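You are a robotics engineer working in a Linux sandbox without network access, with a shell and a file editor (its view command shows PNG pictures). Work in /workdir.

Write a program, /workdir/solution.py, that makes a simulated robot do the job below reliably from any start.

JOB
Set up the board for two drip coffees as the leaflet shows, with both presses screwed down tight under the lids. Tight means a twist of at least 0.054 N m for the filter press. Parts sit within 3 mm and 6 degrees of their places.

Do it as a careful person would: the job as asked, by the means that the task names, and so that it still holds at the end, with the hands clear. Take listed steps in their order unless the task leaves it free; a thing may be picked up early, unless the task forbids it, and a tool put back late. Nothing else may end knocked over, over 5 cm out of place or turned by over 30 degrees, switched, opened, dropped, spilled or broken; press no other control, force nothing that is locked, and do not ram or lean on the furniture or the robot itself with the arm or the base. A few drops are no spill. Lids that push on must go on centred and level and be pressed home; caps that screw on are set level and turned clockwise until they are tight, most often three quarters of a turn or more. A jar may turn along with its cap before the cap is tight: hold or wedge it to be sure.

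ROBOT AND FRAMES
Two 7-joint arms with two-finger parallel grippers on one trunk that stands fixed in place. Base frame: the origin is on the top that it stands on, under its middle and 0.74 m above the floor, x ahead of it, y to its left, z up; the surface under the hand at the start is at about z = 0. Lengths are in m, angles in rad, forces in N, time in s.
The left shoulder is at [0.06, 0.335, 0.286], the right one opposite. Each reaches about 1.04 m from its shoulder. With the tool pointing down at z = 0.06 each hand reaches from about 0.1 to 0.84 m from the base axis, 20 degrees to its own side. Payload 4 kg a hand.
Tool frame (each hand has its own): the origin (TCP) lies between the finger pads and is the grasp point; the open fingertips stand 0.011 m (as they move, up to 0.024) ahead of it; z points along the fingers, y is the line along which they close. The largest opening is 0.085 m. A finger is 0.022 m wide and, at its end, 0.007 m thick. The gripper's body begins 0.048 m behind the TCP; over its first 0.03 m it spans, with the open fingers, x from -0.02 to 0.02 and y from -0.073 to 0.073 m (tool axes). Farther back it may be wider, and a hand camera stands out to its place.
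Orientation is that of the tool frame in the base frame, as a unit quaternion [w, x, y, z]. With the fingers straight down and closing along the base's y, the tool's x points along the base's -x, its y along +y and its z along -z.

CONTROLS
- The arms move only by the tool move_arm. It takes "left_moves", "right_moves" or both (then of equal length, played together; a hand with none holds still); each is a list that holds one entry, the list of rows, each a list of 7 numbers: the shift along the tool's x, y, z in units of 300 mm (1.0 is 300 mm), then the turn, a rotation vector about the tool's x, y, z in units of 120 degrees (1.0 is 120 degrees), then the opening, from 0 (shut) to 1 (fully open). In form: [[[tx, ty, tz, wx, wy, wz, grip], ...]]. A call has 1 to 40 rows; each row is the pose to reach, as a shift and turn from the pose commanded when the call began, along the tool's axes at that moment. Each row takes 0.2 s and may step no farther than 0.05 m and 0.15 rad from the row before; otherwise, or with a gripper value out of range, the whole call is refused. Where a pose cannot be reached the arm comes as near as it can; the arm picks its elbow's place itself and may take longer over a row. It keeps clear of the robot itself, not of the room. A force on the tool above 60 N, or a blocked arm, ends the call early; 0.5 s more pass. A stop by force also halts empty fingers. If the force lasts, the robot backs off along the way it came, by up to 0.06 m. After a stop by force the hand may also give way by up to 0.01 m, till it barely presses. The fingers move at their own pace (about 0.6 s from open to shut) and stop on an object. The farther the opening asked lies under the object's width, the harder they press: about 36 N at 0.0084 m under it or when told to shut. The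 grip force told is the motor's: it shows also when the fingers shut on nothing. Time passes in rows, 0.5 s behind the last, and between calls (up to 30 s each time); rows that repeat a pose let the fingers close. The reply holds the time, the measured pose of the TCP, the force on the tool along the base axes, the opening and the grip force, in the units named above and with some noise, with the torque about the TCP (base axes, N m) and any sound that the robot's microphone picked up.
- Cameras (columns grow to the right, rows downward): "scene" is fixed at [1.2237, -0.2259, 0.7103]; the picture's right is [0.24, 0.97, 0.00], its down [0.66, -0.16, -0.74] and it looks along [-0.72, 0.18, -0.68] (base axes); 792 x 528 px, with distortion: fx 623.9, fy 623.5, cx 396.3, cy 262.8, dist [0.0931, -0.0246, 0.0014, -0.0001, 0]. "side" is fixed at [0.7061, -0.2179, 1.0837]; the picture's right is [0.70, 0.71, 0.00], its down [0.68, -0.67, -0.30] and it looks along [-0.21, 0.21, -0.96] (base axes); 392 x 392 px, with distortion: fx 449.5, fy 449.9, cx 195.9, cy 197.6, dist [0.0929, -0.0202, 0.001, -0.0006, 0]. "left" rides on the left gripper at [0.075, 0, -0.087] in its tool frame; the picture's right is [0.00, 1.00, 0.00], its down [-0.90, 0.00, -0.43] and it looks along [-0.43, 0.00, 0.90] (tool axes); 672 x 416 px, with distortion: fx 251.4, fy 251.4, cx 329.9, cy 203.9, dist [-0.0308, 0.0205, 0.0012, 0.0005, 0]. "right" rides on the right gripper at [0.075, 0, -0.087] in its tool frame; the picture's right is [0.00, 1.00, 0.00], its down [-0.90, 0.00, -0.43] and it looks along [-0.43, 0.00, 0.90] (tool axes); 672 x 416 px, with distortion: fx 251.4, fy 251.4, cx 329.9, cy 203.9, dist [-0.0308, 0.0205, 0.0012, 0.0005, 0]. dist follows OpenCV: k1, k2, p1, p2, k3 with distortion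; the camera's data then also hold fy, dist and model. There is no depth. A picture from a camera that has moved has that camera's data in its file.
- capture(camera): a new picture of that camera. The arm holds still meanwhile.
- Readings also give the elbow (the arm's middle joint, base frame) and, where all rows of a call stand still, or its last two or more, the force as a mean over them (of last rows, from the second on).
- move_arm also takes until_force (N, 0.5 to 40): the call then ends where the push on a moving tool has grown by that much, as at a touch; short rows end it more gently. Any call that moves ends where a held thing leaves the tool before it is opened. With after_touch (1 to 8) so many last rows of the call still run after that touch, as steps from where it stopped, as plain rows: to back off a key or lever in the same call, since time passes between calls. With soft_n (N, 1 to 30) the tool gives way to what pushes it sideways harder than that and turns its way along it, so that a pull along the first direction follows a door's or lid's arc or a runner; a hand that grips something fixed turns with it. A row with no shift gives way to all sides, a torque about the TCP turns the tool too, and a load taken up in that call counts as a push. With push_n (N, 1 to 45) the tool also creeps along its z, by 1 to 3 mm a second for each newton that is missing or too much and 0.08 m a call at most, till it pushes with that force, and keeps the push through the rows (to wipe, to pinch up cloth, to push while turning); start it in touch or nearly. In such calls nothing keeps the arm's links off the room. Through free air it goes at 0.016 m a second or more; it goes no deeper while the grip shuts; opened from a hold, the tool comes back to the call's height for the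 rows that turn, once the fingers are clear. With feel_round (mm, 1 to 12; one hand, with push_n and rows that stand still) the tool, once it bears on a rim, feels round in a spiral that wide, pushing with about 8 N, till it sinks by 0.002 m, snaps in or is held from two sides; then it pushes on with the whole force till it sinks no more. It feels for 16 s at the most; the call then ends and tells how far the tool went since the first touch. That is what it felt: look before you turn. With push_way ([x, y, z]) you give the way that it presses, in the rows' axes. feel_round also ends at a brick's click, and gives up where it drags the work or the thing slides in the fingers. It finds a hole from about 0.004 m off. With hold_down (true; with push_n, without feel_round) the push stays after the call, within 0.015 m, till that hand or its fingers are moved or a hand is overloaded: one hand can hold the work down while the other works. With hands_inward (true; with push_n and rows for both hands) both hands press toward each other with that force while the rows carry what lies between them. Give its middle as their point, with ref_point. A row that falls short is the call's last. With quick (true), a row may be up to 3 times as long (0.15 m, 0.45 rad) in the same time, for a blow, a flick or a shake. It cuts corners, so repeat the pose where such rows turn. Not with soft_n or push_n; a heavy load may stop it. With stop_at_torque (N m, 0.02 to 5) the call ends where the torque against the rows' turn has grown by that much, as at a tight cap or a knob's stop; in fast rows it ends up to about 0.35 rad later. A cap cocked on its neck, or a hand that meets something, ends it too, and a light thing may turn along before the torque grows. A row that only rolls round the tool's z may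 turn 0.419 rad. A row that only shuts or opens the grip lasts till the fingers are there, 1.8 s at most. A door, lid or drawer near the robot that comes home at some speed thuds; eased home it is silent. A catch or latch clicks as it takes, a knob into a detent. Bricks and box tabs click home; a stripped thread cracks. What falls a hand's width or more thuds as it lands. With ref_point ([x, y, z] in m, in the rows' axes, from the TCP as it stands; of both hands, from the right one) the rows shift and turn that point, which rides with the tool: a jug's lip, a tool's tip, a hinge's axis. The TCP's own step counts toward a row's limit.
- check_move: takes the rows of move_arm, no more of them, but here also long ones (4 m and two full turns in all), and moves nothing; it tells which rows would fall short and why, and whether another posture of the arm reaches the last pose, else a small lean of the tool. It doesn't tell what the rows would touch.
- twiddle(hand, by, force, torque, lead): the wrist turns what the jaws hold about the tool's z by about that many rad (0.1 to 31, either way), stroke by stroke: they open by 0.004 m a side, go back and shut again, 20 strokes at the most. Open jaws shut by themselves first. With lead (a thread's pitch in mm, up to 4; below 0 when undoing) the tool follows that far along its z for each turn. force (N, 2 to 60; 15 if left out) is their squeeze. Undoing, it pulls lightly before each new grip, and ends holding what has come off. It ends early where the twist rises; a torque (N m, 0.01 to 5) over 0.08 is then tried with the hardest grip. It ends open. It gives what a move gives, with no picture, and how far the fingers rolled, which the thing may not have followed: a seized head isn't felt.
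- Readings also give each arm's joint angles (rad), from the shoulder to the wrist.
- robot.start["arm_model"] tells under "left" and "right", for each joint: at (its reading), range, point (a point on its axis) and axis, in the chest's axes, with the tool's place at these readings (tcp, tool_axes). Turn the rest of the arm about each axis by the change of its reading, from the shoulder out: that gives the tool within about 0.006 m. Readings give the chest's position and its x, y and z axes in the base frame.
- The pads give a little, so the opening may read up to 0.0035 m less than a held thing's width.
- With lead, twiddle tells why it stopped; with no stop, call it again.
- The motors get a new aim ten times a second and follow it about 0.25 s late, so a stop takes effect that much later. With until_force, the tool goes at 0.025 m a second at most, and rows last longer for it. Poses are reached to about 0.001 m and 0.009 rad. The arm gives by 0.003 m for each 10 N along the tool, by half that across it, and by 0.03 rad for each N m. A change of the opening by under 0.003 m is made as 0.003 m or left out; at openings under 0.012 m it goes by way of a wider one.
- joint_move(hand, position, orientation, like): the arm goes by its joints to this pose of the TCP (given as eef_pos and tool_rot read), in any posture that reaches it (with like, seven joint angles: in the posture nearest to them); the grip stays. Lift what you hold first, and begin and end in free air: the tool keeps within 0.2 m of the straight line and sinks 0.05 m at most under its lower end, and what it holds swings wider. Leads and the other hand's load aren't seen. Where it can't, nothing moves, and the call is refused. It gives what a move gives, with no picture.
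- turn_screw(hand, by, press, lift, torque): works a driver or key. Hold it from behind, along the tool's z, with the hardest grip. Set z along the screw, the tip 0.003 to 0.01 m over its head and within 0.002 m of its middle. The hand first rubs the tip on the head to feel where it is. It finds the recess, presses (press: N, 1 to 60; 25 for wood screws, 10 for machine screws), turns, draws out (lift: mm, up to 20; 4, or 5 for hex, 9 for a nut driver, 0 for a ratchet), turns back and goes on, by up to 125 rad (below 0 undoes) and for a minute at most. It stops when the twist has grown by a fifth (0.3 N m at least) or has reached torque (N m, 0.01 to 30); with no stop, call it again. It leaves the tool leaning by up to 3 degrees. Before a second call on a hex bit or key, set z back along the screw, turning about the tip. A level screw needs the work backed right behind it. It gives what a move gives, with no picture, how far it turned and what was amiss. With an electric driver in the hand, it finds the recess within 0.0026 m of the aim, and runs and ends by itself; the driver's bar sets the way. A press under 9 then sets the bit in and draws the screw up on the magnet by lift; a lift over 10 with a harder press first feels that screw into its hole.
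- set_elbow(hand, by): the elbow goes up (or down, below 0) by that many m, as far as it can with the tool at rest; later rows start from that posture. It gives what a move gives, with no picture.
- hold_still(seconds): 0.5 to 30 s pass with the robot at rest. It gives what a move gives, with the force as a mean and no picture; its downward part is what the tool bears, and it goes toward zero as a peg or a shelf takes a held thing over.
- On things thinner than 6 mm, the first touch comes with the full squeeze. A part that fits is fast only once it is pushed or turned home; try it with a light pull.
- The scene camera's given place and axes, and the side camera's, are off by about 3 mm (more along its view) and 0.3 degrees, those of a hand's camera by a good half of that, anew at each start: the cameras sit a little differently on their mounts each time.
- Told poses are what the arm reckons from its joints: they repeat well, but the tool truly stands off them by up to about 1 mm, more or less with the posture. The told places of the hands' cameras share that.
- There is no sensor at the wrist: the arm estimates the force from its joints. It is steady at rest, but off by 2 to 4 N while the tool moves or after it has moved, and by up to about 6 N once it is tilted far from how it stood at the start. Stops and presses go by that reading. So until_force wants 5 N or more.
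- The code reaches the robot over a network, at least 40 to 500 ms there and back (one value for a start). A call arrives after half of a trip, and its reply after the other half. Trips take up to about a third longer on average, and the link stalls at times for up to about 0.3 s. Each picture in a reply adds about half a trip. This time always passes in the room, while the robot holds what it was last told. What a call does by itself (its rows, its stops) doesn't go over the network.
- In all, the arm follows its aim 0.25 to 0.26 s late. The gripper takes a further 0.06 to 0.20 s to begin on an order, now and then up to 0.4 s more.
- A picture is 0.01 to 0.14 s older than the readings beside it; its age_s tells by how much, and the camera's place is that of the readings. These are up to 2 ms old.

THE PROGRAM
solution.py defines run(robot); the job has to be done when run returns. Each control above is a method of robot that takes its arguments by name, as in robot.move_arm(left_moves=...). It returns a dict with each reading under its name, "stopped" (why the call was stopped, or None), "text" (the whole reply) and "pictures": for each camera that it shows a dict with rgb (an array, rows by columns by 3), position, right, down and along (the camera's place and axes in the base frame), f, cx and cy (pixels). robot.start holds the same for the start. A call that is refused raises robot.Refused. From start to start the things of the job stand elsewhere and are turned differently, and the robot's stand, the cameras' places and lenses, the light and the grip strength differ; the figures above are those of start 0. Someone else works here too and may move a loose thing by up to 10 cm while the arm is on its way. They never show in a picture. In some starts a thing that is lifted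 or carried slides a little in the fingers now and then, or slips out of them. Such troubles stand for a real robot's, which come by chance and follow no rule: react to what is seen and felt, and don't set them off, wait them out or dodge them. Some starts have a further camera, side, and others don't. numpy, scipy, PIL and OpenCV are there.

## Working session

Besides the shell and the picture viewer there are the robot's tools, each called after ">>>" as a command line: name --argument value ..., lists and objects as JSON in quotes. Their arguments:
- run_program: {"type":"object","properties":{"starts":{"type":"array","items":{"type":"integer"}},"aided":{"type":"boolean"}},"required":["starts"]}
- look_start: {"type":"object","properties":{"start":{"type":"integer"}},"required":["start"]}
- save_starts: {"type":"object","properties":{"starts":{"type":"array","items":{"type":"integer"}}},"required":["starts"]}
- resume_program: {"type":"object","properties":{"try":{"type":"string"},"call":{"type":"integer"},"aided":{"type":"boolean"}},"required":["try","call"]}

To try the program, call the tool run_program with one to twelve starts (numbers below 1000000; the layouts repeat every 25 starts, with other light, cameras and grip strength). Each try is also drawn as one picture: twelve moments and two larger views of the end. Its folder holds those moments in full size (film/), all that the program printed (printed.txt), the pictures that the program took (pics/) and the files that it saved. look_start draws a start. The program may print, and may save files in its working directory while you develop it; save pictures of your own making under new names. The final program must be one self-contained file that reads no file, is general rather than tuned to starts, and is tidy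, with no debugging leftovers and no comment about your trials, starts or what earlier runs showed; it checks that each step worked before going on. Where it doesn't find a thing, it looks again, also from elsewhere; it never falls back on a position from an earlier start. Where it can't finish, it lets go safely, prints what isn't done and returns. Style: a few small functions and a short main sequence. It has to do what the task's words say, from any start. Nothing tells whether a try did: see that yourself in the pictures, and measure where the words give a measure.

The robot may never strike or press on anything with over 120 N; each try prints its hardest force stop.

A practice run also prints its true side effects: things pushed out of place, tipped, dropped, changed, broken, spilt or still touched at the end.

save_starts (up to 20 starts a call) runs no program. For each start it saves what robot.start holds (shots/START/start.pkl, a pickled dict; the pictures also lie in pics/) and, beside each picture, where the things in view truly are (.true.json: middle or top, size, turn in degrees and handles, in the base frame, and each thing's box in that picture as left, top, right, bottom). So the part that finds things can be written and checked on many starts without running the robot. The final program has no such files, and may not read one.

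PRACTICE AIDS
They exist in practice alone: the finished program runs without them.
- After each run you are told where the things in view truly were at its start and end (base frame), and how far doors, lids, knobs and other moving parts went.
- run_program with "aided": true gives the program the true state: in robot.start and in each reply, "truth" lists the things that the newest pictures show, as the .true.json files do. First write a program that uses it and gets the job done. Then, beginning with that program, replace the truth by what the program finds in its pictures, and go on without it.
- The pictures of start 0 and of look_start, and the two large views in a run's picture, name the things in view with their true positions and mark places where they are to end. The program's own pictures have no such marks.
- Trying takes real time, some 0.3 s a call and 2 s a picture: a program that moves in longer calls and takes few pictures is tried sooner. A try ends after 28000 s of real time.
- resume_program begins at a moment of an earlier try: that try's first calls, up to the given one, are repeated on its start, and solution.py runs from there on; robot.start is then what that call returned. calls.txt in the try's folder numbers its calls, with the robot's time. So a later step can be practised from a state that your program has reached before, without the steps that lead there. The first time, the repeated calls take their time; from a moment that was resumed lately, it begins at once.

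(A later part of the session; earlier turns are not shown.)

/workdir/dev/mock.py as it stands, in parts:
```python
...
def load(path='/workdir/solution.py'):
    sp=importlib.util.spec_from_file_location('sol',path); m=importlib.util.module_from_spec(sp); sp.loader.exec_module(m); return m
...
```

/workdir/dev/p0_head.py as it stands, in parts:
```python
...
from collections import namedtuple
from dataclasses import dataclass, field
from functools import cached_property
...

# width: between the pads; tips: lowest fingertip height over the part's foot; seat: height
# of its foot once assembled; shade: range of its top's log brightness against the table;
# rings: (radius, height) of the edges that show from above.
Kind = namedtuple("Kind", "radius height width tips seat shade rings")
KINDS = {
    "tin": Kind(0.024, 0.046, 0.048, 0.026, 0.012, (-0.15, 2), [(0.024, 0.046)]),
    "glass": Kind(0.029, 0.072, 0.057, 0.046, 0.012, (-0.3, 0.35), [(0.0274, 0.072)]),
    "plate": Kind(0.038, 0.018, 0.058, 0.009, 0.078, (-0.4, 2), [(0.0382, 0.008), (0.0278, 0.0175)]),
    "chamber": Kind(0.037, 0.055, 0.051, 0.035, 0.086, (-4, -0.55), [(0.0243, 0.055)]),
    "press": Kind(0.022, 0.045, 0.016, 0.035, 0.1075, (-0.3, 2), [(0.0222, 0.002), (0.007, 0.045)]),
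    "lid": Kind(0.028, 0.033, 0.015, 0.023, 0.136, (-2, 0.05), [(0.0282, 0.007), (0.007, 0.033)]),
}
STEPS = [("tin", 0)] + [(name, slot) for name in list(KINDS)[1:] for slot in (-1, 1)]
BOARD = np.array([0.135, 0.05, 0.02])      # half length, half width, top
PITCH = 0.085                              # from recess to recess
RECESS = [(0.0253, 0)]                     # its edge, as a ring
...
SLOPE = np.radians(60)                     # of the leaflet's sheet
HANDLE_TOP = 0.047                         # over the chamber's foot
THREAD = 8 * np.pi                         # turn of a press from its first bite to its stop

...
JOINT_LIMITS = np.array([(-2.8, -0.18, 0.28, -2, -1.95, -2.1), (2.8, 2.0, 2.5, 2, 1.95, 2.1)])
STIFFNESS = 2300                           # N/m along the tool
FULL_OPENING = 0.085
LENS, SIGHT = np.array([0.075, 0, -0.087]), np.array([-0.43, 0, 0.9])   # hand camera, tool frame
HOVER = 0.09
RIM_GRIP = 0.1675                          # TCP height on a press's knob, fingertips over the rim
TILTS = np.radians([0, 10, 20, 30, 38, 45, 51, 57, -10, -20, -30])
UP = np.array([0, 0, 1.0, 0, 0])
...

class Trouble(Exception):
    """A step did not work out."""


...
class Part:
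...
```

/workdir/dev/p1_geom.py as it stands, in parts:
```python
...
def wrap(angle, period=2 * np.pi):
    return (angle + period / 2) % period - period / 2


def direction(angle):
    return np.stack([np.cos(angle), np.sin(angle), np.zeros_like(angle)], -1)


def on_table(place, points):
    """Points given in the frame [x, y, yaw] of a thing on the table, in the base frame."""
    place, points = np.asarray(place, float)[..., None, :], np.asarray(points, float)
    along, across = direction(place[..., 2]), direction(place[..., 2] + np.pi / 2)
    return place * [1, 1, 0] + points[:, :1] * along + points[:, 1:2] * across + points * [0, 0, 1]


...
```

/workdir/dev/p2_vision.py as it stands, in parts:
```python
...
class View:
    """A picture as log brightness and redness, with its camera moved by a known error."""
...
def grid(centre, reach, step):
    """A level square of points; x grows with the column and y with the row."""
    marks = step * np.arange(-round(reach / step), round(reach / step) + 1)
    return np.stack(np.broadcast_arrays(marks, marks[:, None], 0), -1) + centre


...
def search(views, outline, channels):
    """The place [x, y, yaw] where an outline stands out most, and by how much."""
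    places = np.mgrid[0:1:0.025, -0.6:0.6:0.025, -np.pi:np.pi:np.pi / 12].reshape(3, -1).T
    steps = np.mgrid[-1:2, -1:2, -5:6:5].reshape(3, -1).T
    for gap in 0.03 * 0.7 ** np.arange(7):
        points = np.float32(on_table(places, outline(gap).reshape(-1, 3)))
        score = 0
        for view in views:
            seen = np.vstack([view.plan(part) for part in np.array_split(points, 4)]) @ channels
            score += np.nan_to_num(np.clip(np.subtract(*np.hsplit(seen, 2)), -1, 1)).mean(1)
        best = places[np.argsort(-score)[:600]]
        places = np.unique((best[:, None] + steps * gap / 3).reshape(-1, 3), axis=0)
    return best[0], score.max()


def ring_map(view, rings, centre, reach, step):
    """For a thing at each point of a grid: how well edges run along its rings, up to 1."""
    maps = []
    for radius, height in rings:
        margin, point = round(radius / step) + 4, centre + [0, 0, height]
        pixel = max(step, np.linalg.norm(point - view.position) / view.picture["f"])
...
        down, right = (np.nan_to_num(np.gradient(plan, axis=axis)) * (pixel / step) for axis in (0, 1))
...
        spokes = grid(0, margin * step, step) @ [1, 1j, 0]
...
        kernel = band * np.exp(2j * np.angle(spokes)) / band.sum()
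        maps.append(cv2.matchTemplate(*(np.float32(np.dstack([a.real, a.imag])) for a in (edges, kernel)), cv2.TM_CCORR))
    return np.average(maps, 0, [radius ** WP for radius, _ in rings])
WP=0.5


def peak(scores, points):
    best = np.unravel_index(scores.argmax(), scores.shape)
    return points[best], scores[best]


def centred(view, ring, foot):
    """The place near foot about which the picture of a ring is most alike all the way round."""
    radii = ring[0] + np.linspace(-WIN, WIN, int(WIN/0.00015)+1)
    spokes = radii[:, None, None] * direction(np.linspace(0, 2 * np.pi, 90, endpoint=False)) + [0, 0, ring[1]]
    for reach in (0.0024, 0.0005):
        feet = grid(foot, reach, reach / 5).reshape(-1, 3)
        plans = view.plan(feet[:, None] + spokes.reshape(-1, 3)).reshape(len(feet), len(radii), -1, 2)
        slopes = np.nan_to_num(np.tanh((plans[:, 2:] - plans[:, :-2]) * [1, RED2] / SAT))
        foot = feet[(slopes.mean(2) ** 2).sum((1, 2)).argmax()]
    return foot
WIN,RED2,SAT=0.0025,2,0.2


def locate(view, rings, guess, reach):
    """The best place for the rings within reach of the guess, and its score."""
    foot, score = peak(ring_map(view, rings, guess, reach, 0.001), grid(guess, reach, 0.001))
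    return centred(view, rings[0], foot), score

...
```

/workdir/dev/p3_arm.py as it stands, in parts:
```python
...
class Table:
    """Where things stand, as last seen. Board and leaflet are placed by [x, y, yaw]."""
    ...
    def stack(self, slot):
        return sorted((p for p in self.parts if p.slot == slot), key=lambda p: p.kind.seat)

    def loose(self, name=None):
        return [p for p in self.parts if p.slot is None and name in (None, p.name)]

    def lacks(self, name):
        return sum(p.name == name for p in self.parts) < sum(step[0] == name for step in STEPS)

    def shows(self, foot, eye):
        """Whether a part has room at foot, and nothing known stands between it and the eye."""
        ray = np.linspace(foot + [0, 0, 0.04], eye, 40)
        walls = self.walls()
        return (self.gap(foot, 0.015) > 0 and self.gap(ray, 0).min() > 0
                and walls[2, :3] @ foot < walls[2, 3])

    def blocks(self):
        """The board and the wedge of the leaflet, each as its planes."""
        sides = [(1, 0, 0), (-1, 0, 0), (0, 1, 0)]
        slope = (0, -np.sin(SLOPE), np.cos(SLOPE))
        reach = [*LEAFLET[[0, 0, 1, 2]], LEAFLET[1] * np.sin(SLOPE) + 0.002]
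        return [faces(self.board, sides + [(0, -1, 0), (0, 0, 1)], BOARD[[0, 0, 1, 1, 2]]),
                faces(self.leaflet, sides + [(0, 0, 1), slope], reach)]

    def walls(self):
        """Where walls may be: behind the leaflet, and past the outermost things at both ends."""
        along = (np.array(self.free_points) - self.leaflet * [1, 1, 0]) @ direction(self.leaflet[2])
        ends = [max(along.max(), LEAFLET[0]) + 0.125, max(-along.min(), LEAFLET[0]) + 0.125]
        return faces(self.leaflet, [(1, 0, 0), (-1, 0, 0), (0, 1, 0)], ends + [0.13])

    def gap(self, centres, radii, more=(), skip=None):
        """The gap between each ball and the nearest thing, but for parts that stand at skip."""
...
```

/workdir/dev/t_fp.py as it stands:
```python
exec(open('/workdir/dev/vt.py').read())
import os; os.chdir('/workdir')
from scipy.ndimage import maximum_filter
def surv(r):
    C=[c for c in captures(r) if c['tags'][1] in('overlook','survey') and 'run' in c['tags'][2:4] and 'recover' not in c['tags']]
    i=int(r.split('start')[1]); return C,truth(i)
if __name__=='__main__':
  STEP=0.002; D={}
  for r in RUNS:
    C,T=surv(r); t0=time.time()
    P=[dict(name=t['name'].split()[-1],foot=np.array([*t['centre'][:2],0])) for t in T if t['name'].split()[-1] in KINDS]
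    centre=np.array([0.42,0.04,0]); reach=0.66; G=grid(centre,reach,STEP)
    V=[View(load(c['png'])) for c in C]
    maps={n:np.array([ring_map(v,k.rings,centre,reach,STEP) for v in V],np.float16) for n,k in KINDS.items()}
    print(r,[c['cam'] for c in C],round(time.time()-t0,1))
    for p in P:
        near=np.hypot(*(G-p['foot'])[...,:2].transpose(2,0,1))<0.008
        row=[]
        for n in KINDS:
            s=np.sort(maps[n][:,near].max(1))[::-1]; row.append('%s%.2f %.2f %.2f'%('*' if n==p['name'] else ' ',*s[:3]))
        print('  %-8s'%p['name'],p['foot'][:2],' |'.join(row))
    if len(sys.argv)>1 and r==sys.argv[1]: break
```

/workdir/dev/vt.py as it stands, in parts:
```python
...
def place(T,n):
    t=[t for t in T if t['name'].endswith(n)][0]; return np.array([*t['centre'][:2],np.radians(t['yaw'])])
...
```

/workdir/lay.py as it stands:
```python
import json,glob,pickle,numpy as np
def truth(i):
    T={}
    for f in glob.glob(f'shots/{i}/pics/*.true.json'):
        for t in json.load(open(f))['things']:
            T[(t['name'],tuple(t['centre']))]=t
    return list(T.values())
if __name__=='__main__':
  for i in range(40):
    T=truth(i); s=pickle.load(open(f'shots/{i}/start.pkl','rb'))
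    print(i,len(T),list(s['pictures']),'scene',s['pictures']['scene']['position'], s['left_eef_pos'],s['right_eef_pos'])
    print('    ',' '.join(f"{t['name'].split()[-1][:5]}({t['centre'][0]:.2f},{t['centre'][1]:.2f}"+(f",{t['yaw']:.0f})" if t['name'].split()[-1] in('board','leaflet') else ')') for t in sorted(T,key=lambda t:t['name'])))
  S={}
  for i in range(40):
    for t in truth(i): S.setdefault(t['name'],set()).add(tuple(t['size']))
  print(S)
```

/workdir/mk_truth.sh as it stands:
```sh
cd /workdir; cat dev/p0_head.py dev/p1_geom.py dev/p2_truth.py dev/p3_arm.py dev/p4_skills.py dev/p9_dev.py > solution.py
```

```bash
cd /workdir && cp -r dev dev_v2 && python3 - <<'EOF'
p='dev/p0_head.py'; s=open(p).read()
old=s[s.index("# width: between"):s.index("STEPS =")]
new='''# width: between the pads; tips: lowest fingertip height over the part's foot; seat: height
# of its foot once assembled; match: least ring score from afar; shade: range of its top's log
# brightness against the table; rings: (radius, height) of the edges that show from above.
Kind = namedtuple("Kind", "radius height width tips seat match shade rings")
KINDS = {
    "tin": Kind(0.024, 0.046, 0.048, 0.026, 0.012, 0.77, (-0.15, 2), [(0.024, 0.046)]),
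    "glass": Kind(0.029, 0.072, 0.057, 0.046, 0.012, 0.66, (-0.3, 0.35), [(0.0274, 0.072)]),
    "plate": Kind(0.038, 0.018, 0.058, 0.009, 0.078, 0.63, (-0.4, 2), [(0.0382, 0.008), (0.0278, 0.0175)]),
    "chamber": Kind(0.037, 0.055, 0.051, 0.035, 0.086, 0.75, (-4, -0.55), [(0.0243, 0.055)]),
    "press": Kind(0.022, 0.045, 0.016, 0.035, 0.1075, 0.56, (-0.3, 2), [(0.0222, 0.002), (0.007, 0.045)]),
    "lid": Kind(0.028, 0.033, 0.015, 0.023, 0.136, 0.6, (-1.2, 0.05), [(0.0282, 0.007), (0.007, 0.033)]),
}
'''
s=s.replace(old,new)
s=s.replace("from dataclasses","from contextlib import suppress\nfrom dataclasses")
s=s.replace("HANDLE_TOP = 0.047                         # over the chamber's foot\n","HANDLE_AXIS, HANDLE_TOP = 0.041, 0.047     # over the chamber's foot\nKNOB_TOP = 0.149                           # of a press that is screwed down\n")
s=s.replace("STIFFNESS = 2300  ","STIFFNESS = 2000  ")
s=s.replace("HOVER = 0.09\n","HOVER = 0.09\nASIDE = 0.06                               # the hand draws back so far to look straight down\n")
s=s.replace('''class Trouble(Exception):''','''Sighting = namedtuple("Sighting", "name foot weight eye")


class Trouble(Exception):''').replace("\n\n\nSighting","\nSighting")
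open(p,'w').write(s)

p='dev/p2_vision.py'; s=open(p).read()
s=s[:s.index("def ring_map")]
s=s.replace("    return best[0], score.max()\n",'''    return best[0]


def find_leaflet(views):
    return search(views, leaflet_outline, np.float32([2.5, 2.5]))


def find_board(views):
    return search(views, board_outline, np.float32([0, 1.6]))
''').replace('''"""The place [x, y, yaw] where an outline stands out most, and by how much."""''','''"""The place [x, y, yaw] where an outline stands out most in brightness and redness."""''')
s+='''def ring_map(view, rings, centre, reach, step):
    """For a thing at each point of a grid: how well edges run along its rings, up to 1."""
    maps = []
    for radius, height in rings:
        margin, point = round(radius / step) + 4, centre + [0, 0, height]
        pixel = max(step, np.linalg.norm(point - view.position) / view.picture["f"])
        plan = view.plan(grid(point, (round(reach / step) + margin) * step, step)) * np.float32([1, 2])
        plan = cv2.GaussianBlur(plan, (0, 0), 0.6 * pixel / step)
        down, right = (np.nan_to_num(np.gradient(plan, axis=axis)) * (pixel / step) for axis in (0, 1))
        edges = ((right + 1j * down) ** 2).sum(-1) / ((right ** 2 + down ** 2).sum(-1) + 0.03 ** 2)
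        spokes = grid(0, margin * step, step) @ [1, 1j, 0]
        band = np.exp(-0.5 * ((abs(spokes) - radius) / (0.9 * pixel)) ** 2)
        kernel = band * np.exp(2j * np.angle(spokes)) / band.sum()
        pair = (np.float32(np.dstack([a.real, a.imag])) for a in (edges, kernel))
        maps.append(cv2.matchTemplate(*pair, cv2.TM_CCORR))
    return np.average(maps, 0, np.sqrt(rings)[:, 0])


def centred(view, ring, foot):
    """The place near foot about which the picture of a ring is most alike all the way round."""
    radii = ring[0] + np.linspace(-0.0018, 0.0018, 13)
    spokes = radii[:, None, None] * direction(np.linspace(0, 2 * np.pi, 90, endpoint=False)) + [0, 0, ring[1]]
    for reach in (0.0024, 0.0005):
        feet = grid(foot, reach, reach / 5).reshape(-1, 3)
        plans = view.plan(feet[:, None] + spokes.reshape(-1, 3)).reshape(len(feet), len(radii), -1, 2)
        slopes = np.nan_to_num(np.tanh((plans[:, 2:] - plans[:, :-2]) * [5, 10]))
        foot = feet[(slopes.mean(2) ** 2).sum((1, 2)).argmax()]
    return foot


def locate(view, rings, guess, reach):
    """The foot of the thing with these rings within reach of the guess; None if it isn't there."""
    scores = ring_map(view, rings, guess, reach, 0.001)
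    LAST.append(scores.max())
    if scores.max() > 0.5:
        return centred(view, rings[0], grid(guess, reach, 0.001).reshape(-1, 3)[scores.argmax()])
LAST=[]


def handle_yaw(view, foot):
    """The direction in which a chamber's two dark handles stand out from it."""
    yaws = np.arange(0, np.pi, 0.005)
    spokes = direction(yaws[:, None, None] + [[0], [np.pi]])
    axis = foot + spokes * np.linspace(0.029, 0.036, 8)[:, None] + [0, 0, HANDLE_AXIS]
    across = np.cross(spokes, axis - view.position)
    across /= np.linalg.norm(across, axis=-1, keepdims=True)
    outer, inner = (np.array([view.plan((axis + side * across).reshape(len(yaws), -1, 3))[..., 0]
                              for side in (-offset, offset)]) for offset in (0.005, 0.003))
    edges = np.nan_to_num(np.tanh(2 * (outer - inner))).reshape(2, len(yaws), 2, -1).mean(-1)
    return yaws[(edges.min(0) + edges.mean(0)).sum(-1).argmax()]


def sight(view, part, reach):
    """Note where the part stands in the view."""
    foot = locate(view, part.kind.rings, part.foot, reach)
    if foot is None:
        raise Trouble(f"a {part.name} is not where it was")
    part.foot = foot
    if part.name == "chamber":
        part.yaw = handle_yaw(view, foot)


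def sight_seat(view, table, slot):
    """The middle of what takes the next part in a slot: the recess, or the rim on top."""
    if rim := table.rim(slot):
        sight(view, rim, 0.02)
        return rim.foot * [1, 1, 0]
    seen = locate(view, RECESS, table.recess(slot) + [0, 0, BOARD[2]], 0.02)
    if seen is None:
        raise Trouble("the board is not where it was")
    return seen * [1, 1, 0]


def sightings(view):
    """All that looks like a loose part in one view, by its rings and the colour of its top."""
    centre = view.position - view.axes[:, 2] * view.position[2] / view.axes[2, 2]
    points = grid(centre, 0.4, 0.002)
    for name, kind in KINDS.items():
        scores = ring_map(view, kind.rings, centre, 0.4, 0.002)
        peaks = (scores > kind.match) & (scores == cv2.dilate(scores, np.ones((15, 15))))
        radius, height = kind.rings[-1]
        for foot, score in zip(points[peaks], scores[peaks]):
            top, around = (np.nanmedian(view.plan(grid(foot + [0, 0, z], reach, reach / 5)), (0, 1))
                           for reach, z in ((0.55 * radius, height), (0.08, 0)))
            shade, redness = top - around
            if kind.shade[0] < shade < kind.shade[1] and redness < (0.12 if name == "glass" else 0.42):
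                yield Sighting(name, foot, score - kind.match + 0.1, view.position)


def add_parts(table, seen):
    """Give the table the parts that it lacks, first those that most sightings agree on."""
    while seen := [s for s in seen if table.lacks(s.name) and table.could_show(s)]:
        groups = [[o for o in seen if o.name == s.name and np.linalg.norm(o.foot - s.foot) < 0.01] for s in seen]
        best = max(groups, key=lambda group: sum(s.weight for s in group))
        table.parts.append(Part(best[0].name, np.mean([s.foot for s in best], 0) * [1, 1, 0]))
        table.parts[-1].support=sum(s.weight for s in best)


def fit_mount(pictures, board):
    """The hand camera's error and the board's place that explain the recesses in the pictures."""
    recesses = np.array([(slot * PITCH, 0, BOARD[2]) for slot in (-1, 0, 1)])

    def misses(values, marks):
        pixels = [View(picture, values[:6]).pixels(on_table(values[6:], recess[None])) - pixel
                  for picture, recess, pixel in marks]
        return np.r_[np.ravel(pixels) / 0.4, values[:6] / [0.002, 0.002, 0.004, 0.003, 0.003, 0.003]]

    values = np.r_[np.zeros(6), board]
    for reach in (0.02, 0.004, 0.003):
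        marks = [(view.picture, recess, view.pixels(seen))
                 for view in (View(picture, values[:6]) for picture in pictures)
                 for recess, guess in zip(recesses, on_table(values[6:], recesses))
                 if (seen := locate(view, RECESS, guess, reach)) is not None]
        if len(marks) < 10:
            raise Trouble("the board's recesses are not in sight")
        values = least_squares(misses, values, args=(marks,), loss="soft_l1", x_scale=0.001).x
    print("marks", len(marks), np.abs(misses(values, marks)).mean().round(2), (values[:6] * 1000).round(1))
    return values[:6], values[6:]


'''
open(p,'w').write(s)

p='dev/p3_arm.py'; s=open(p).read()
old=s[s.index("    def shows("):s.index("    def blocks(")]
s=s.replace(old,'''    def could_show(self, sighting):
        """Whether a part has room there, and nothing known lies in the line of sight."""
        top = sighting.foot + [0, 0, KINDS[sighting.name].rings[0][1]]
        sight_line = top + np.linspace(-top[2], 0.4, 60)[:, None] * (sighting.eye - top) / (sighting.eye - top)[2]
        back_wall = self.walls()[2]
        return (self.gap(sighting.foot, 0.015) > 0 and self.gap(sight_line, 0).min() > -0.005
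                and back_wall[:3] @ sighting.foot < back_wall[3])

    def move_board(self, place):
        """Note a new place for the board and all on it; its ends keep their nearest sense."""
        turn = wrap(place[2] - self.board[2], np.pi)
        self.board = np.r_[place[:2], self.board[2] + turn]
        for part in self.parts:
            if part.slot is not None:
                part.foot[:2], part.yaw = self.recess(part.slot)[:2], part.yaw + turn

''')
s=s.replace('''    def loose(self''','''    def rim(self, slot):
        """The topmost part in a slot, but for a press, which sits inside its chamber."""
        return next((p for p in self.stack(slot)[::-1] if p.name != "press"), None)

    def loose(self''')
open(p,'w').write(s)
EOF
cat > dev/t_fp2.py <<'EOF'
exec(open('/workdir/dev/t_fp.py').read().split("if __name__")[0])
for r in RUNS:
    C,T=surv(r); t0=time.time(); V=[View(load(c['png'])) for c in C]
    tb=Table(place(T,'leaflet'),place(T,'board'),[np.zeros(3)])
    P=[(t['name'].split()[-1],np.array([*t['centre'][:2],0])) for t in T if t['name'].split()[-1] in KINDS]
    seen=[s for v in V for s in sightings(v)]
    add_parts(tb,seen)
    left=[(s.name,s.foot[:2].round(3).tolist(),round(float(s.weight),2)) for s in seen if tb.could_show(s)]
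    print(r,round(time.time()-t0,1),len(tb.parts),' '.join('%s:%.2f/%.0f'%(p.name[:2],p.support,1000*min(np.linalg.norm(p.foot-g) for m,g in P if m==p.name)) for p in tb.parts),'left',left)
    if len(sys.argv)>1:
        e=find_leaflet(V)-place(T,'leaflet'); f=find_board(V)-place(T,'board'); print('     ',(e[:2]*1000).round(),np.degrees(wrap(e[2])).round(1),(f[:2]*1000).round(),np.degrees(wrap(f[2],np.pi)).round(1),round(time.time()-t0,1))
EOF
python3 dev/t_fp2.py 1
```

```text
019_start0 3.2 11 ch:0.96/2 pr:0.89/2 pl:0.89/1 li:0.89/1 pl:0.86/3 gl:0.81/1 gl:0.64/2 ti:0.53/2 pr:0.50/2 ch:0.41/2 li:0.34/3 left []
      [2. 2.] -0.4 [1. 3.] -0.2 9.4
022_start1 3.0 11 ti:1.00/2 li:0.99/0 pr:0.97/3 gl:0.72/3 gl:0.67/1 li:0.64/1 ch:0.63/2 pl:0.58/1 pl:0.50/1 pr:0.42/2 ch:0.38/0 left []
      [2. 1.] 0.1 [1. 1.] 0.0 8.5
022_start2 2.8 11 li:1.24/1 ch:0.90/1 gl:0.88/1 pr:0.83/3 li:0.80/2 ch:0.70/2 gl:0.57/1 pr:0.49/2 pl:0.48/1 ti:0.36/4 pl:0.33/4 left []
      [ 3. -1.] 0.1 [3. 0.] 0.4 9.4
022_start3 3.3 11 ch:0.98/3 ti:0.93/2 li:0.82/2 ch:0.77/1 pl:0.77/3 li:0.73/1 gl:0.67/2 pr:0.65/3 pr:0.62/2 pl:0.62/1 gl:0.37/2 left []
      [3. 1.] 0.3 [1. 0.] 1.0 10.6
022_start5 3.3 11 pr:1.01/2 gl:0.93/2 li:0.87/3 ch:0.74/0 li:0.73/2 pr:0.68/3 pl:0.61/3 ch:0.61/1 pl:0.55/1 ti:0.42/2 gl:0.42/3 left []
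      [3. 2.] -0.5 [1. 2.] -0.0 10.3
022_start7 3.3 11 pr:1.14/3 li:1.03/2 gl:0.76/2 pl:0.67/2 ch:0.66/2 ch:0.63/1 gl:0.60/2 pr:0.47/1 li:0.38/4 pl:0.33/2 ti:0.25/3 left []
      [-0.  2.] 0.7 [ 0. -0.] 0.0 10.5
022_start8 3.2 11 ch:0.94/1 li:0.93/1 ch:0.90/2 pr:0.84/2 gl:0.84/3 pl:0.64/3 li:0.59/2 pl:0.59/4 ti:0.57/2 pr:0.51/3 gl:0.43/5 left []
      [ 3. -1.] 0.6 [2. 0.] 0.7 11.0
022_start9 3.2 11 gl:1.03/1 ch:0.92/1 pr:0.85/3 li:0.79/1 ch:0.75/1 pr:0.57/1 ti:0.54/0 pl:0.47/2 gl:0.38/4 pl:0.30/2 li:0.23/2 left []
      [2. 0.] 0.5 [ 2. -1.] -0.1 10.1
022_start12 3.3 11 li:1.10/3 ch:0.89/2 pr:0.86/3 pr:0.83/3 gl:0.80/3 ti:0.79/4 gl:0.68/4 pl:0.62/3 li:0.59/3 ch:0.50/4 pl:0.47/3 left []
      [1. 2.] -0.4 [-0.  2.] -0.3 10.9
022_start15 3.2 11 gl:1.18/2 pr:1.16/2 pr:0.75/1 ch:0.73/2 gl:0.73/1 ch:0.69/2 pl:0.63/1 li:0.59/2 pl:0.48/2 li:0.39/1 ti:0.24/2 left []
      [3. 0.] 0.6 [ 0. -1.] 0.1 10.3
022_start17 3.0 11 pr:0.78/2 pr:0.78/2 li:0.77/2 ch:0.69/3 ch:0.65/2 gl:0.47/1 ti:0.42/3 gl:0.37/3 li:0.36/2 pl:0.35/4 pl:0.27/3 left []
      [4. 2.] 0.2 [5. 1.] -1.4 8.6
022_start18 2.1 11 pl:0.90/2 ti:0.79/0 li:0.59/3 pl:0.55/1 ch:0.45/2 ch:0.42/2 pr:0.41/1 gl:0.40/2 li:0.38/3 pr:0.31/1 gl:0.24/1 left []
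      [5. 2.] 0.2 [1. 1.] 0.1 6.7
022_start21 2.7 11 pr:1.20/3 pl:0.75/2 ti:0.73/2 pr:0.71/3 pl:0.68/4 gl:0.68/5 li:0.53/4 li:0.53/1 ch:0.48/5 ch:0.47/4 gl:0.33/2 left []
      [3. 2.] 0.1 [1. 4.] 0.0 9.5
```

```bash
cd /workdir && cat > dev/t_mv.py <<'EOF'
import pickle,sys,numpy as np,glob
sys.path.insert(0,'/workdir')
from lay import truth
for run in sys.argv[1:]:
    L=pickle.load(open(f'/workdir/runs/{run}/log.pkl','rb')); i=int(run.split('start')[1]); T0=truth(i); known=[(t['name'],np.array(t['centre'])) for t in T0]; hands=[]; st={}
    print('==',run)
    for e in L:
        r=e['reply']; tags=[t.split(':')[0] for t in e['tags']]
        if 'screw_down' in tags: break
        h=e['side'][0] if e['side'] else e['kw'].get('hand')
        if h: st=(h,np.array(r[h+'_eef_pos']),r[h+'_gripper_force'])
        if h and r[h+'_gripper_force']>5: hands.append(st[1])
        for t in r.get('truth') or []:
            c=np.array(t['centre'])
            if t['foot_top_z'][0]<0.003 and not any(n==t['name'] and np.linalg.norm(c-k)<0.004 for n,k in known):
                known.append((t['name'],c)); d=min([np.hypot(*(c-p)[:2]) for p in hands[-6:]]+[9])
                if d>0.03: print('  ',e['n'],tags[1:3],t['name'],c[:2],'from',[ (k[:2].tolist(),round(float(np.linalg.norm(c-k)),3)) for n,k in known[:-1] if n==t['name'] and np.linalg.norm(c-k)<0.13],'hand',st[1].round(3),'nearest carry',round(d,2))
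EOF
python3 dev/t_mv.py $(cd runs; ls -d 019* 022* 018*)
```

```text
Traceback (most recent call last):
  File "/workdir/dev/t_mv.py", line 5, in <module>
    L=pickle.load(open(f'/workdir/runs/{run}/log.pkl','rb')); i=int(run.split('start')[1]); T0=truth(i); known=[(t['name'],np.array(t['centre'])) for t in T0]; hands=[]; st={}
                  ~~~~^^^^^^^^^^^^^^^^^^^^^^^^^^^^^^^^^^^^^
FileNotFoundError: [Errno 2] No such file or directory: '/workdir/runs/018_start0/log.pkl'
```

```bash
cd /workdir && python3 dev/t_mv.py $(cd runs; ls -d 019_start0 022*)
```

```text
== 019_start0
== 022_start1
== 022_start12
   78 ['follow', 'travel'] condensed milk tin [0.582 0.211] from [([0.607, 0.232], 0.033)] hand [0.558 0.174 0.183] nearest carry 0.03
== 022_start15
   84 ['follow', 'travel'] condensed milk tin [0.449 0.01 ] from [] hand [0.442 0.055 0.181] nearest carry 0.05
   370 ['follow', 'travel'] filter chamber [ 0.262 -0.03 ] from [([0.176, -0.111], 0.118)] hand [0.221 0.022 0.214] nearest carry 0.07
   451 ['go', 'follow'] filter chamber [0.401 0.092] from [] hand [0.436 0.052 0.146] nearest carry 0.05
== 022_start17
== 022_start18
   268 ['pick', 'fetch'] drip plate [ 0.242 -0.269] from [([0.263, -0.214], 0.059)] hand [ 0.263 -0.214  0.028] nearest carry 0.35
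== 022_start2
   70 ['pick', 'fetch'] condensed milk tin [0.717 0.24 ] from [([0.687, 0.185], 0.063)] hand [0.688 0.185 0.062] nearest carry 9
== 022_start21
== 022_start3
== 022_start5
   100 ['pick', 'fetch'] coffee glass [ 0.34  -0.246] from [([0.3, -0.197], 0.063)] hand [ 0.3   -0.197  0.084] nearest carry 0.06
== 022_start7
== 022_start8
   293 ['go', 'pick'] filter chamber [ 0.115 -0.01 ] from [([0.179, -0.004], 0.064)] hand [ 0.179 -0.004  0.146] nearest carry 0.06
== 022_start9
```

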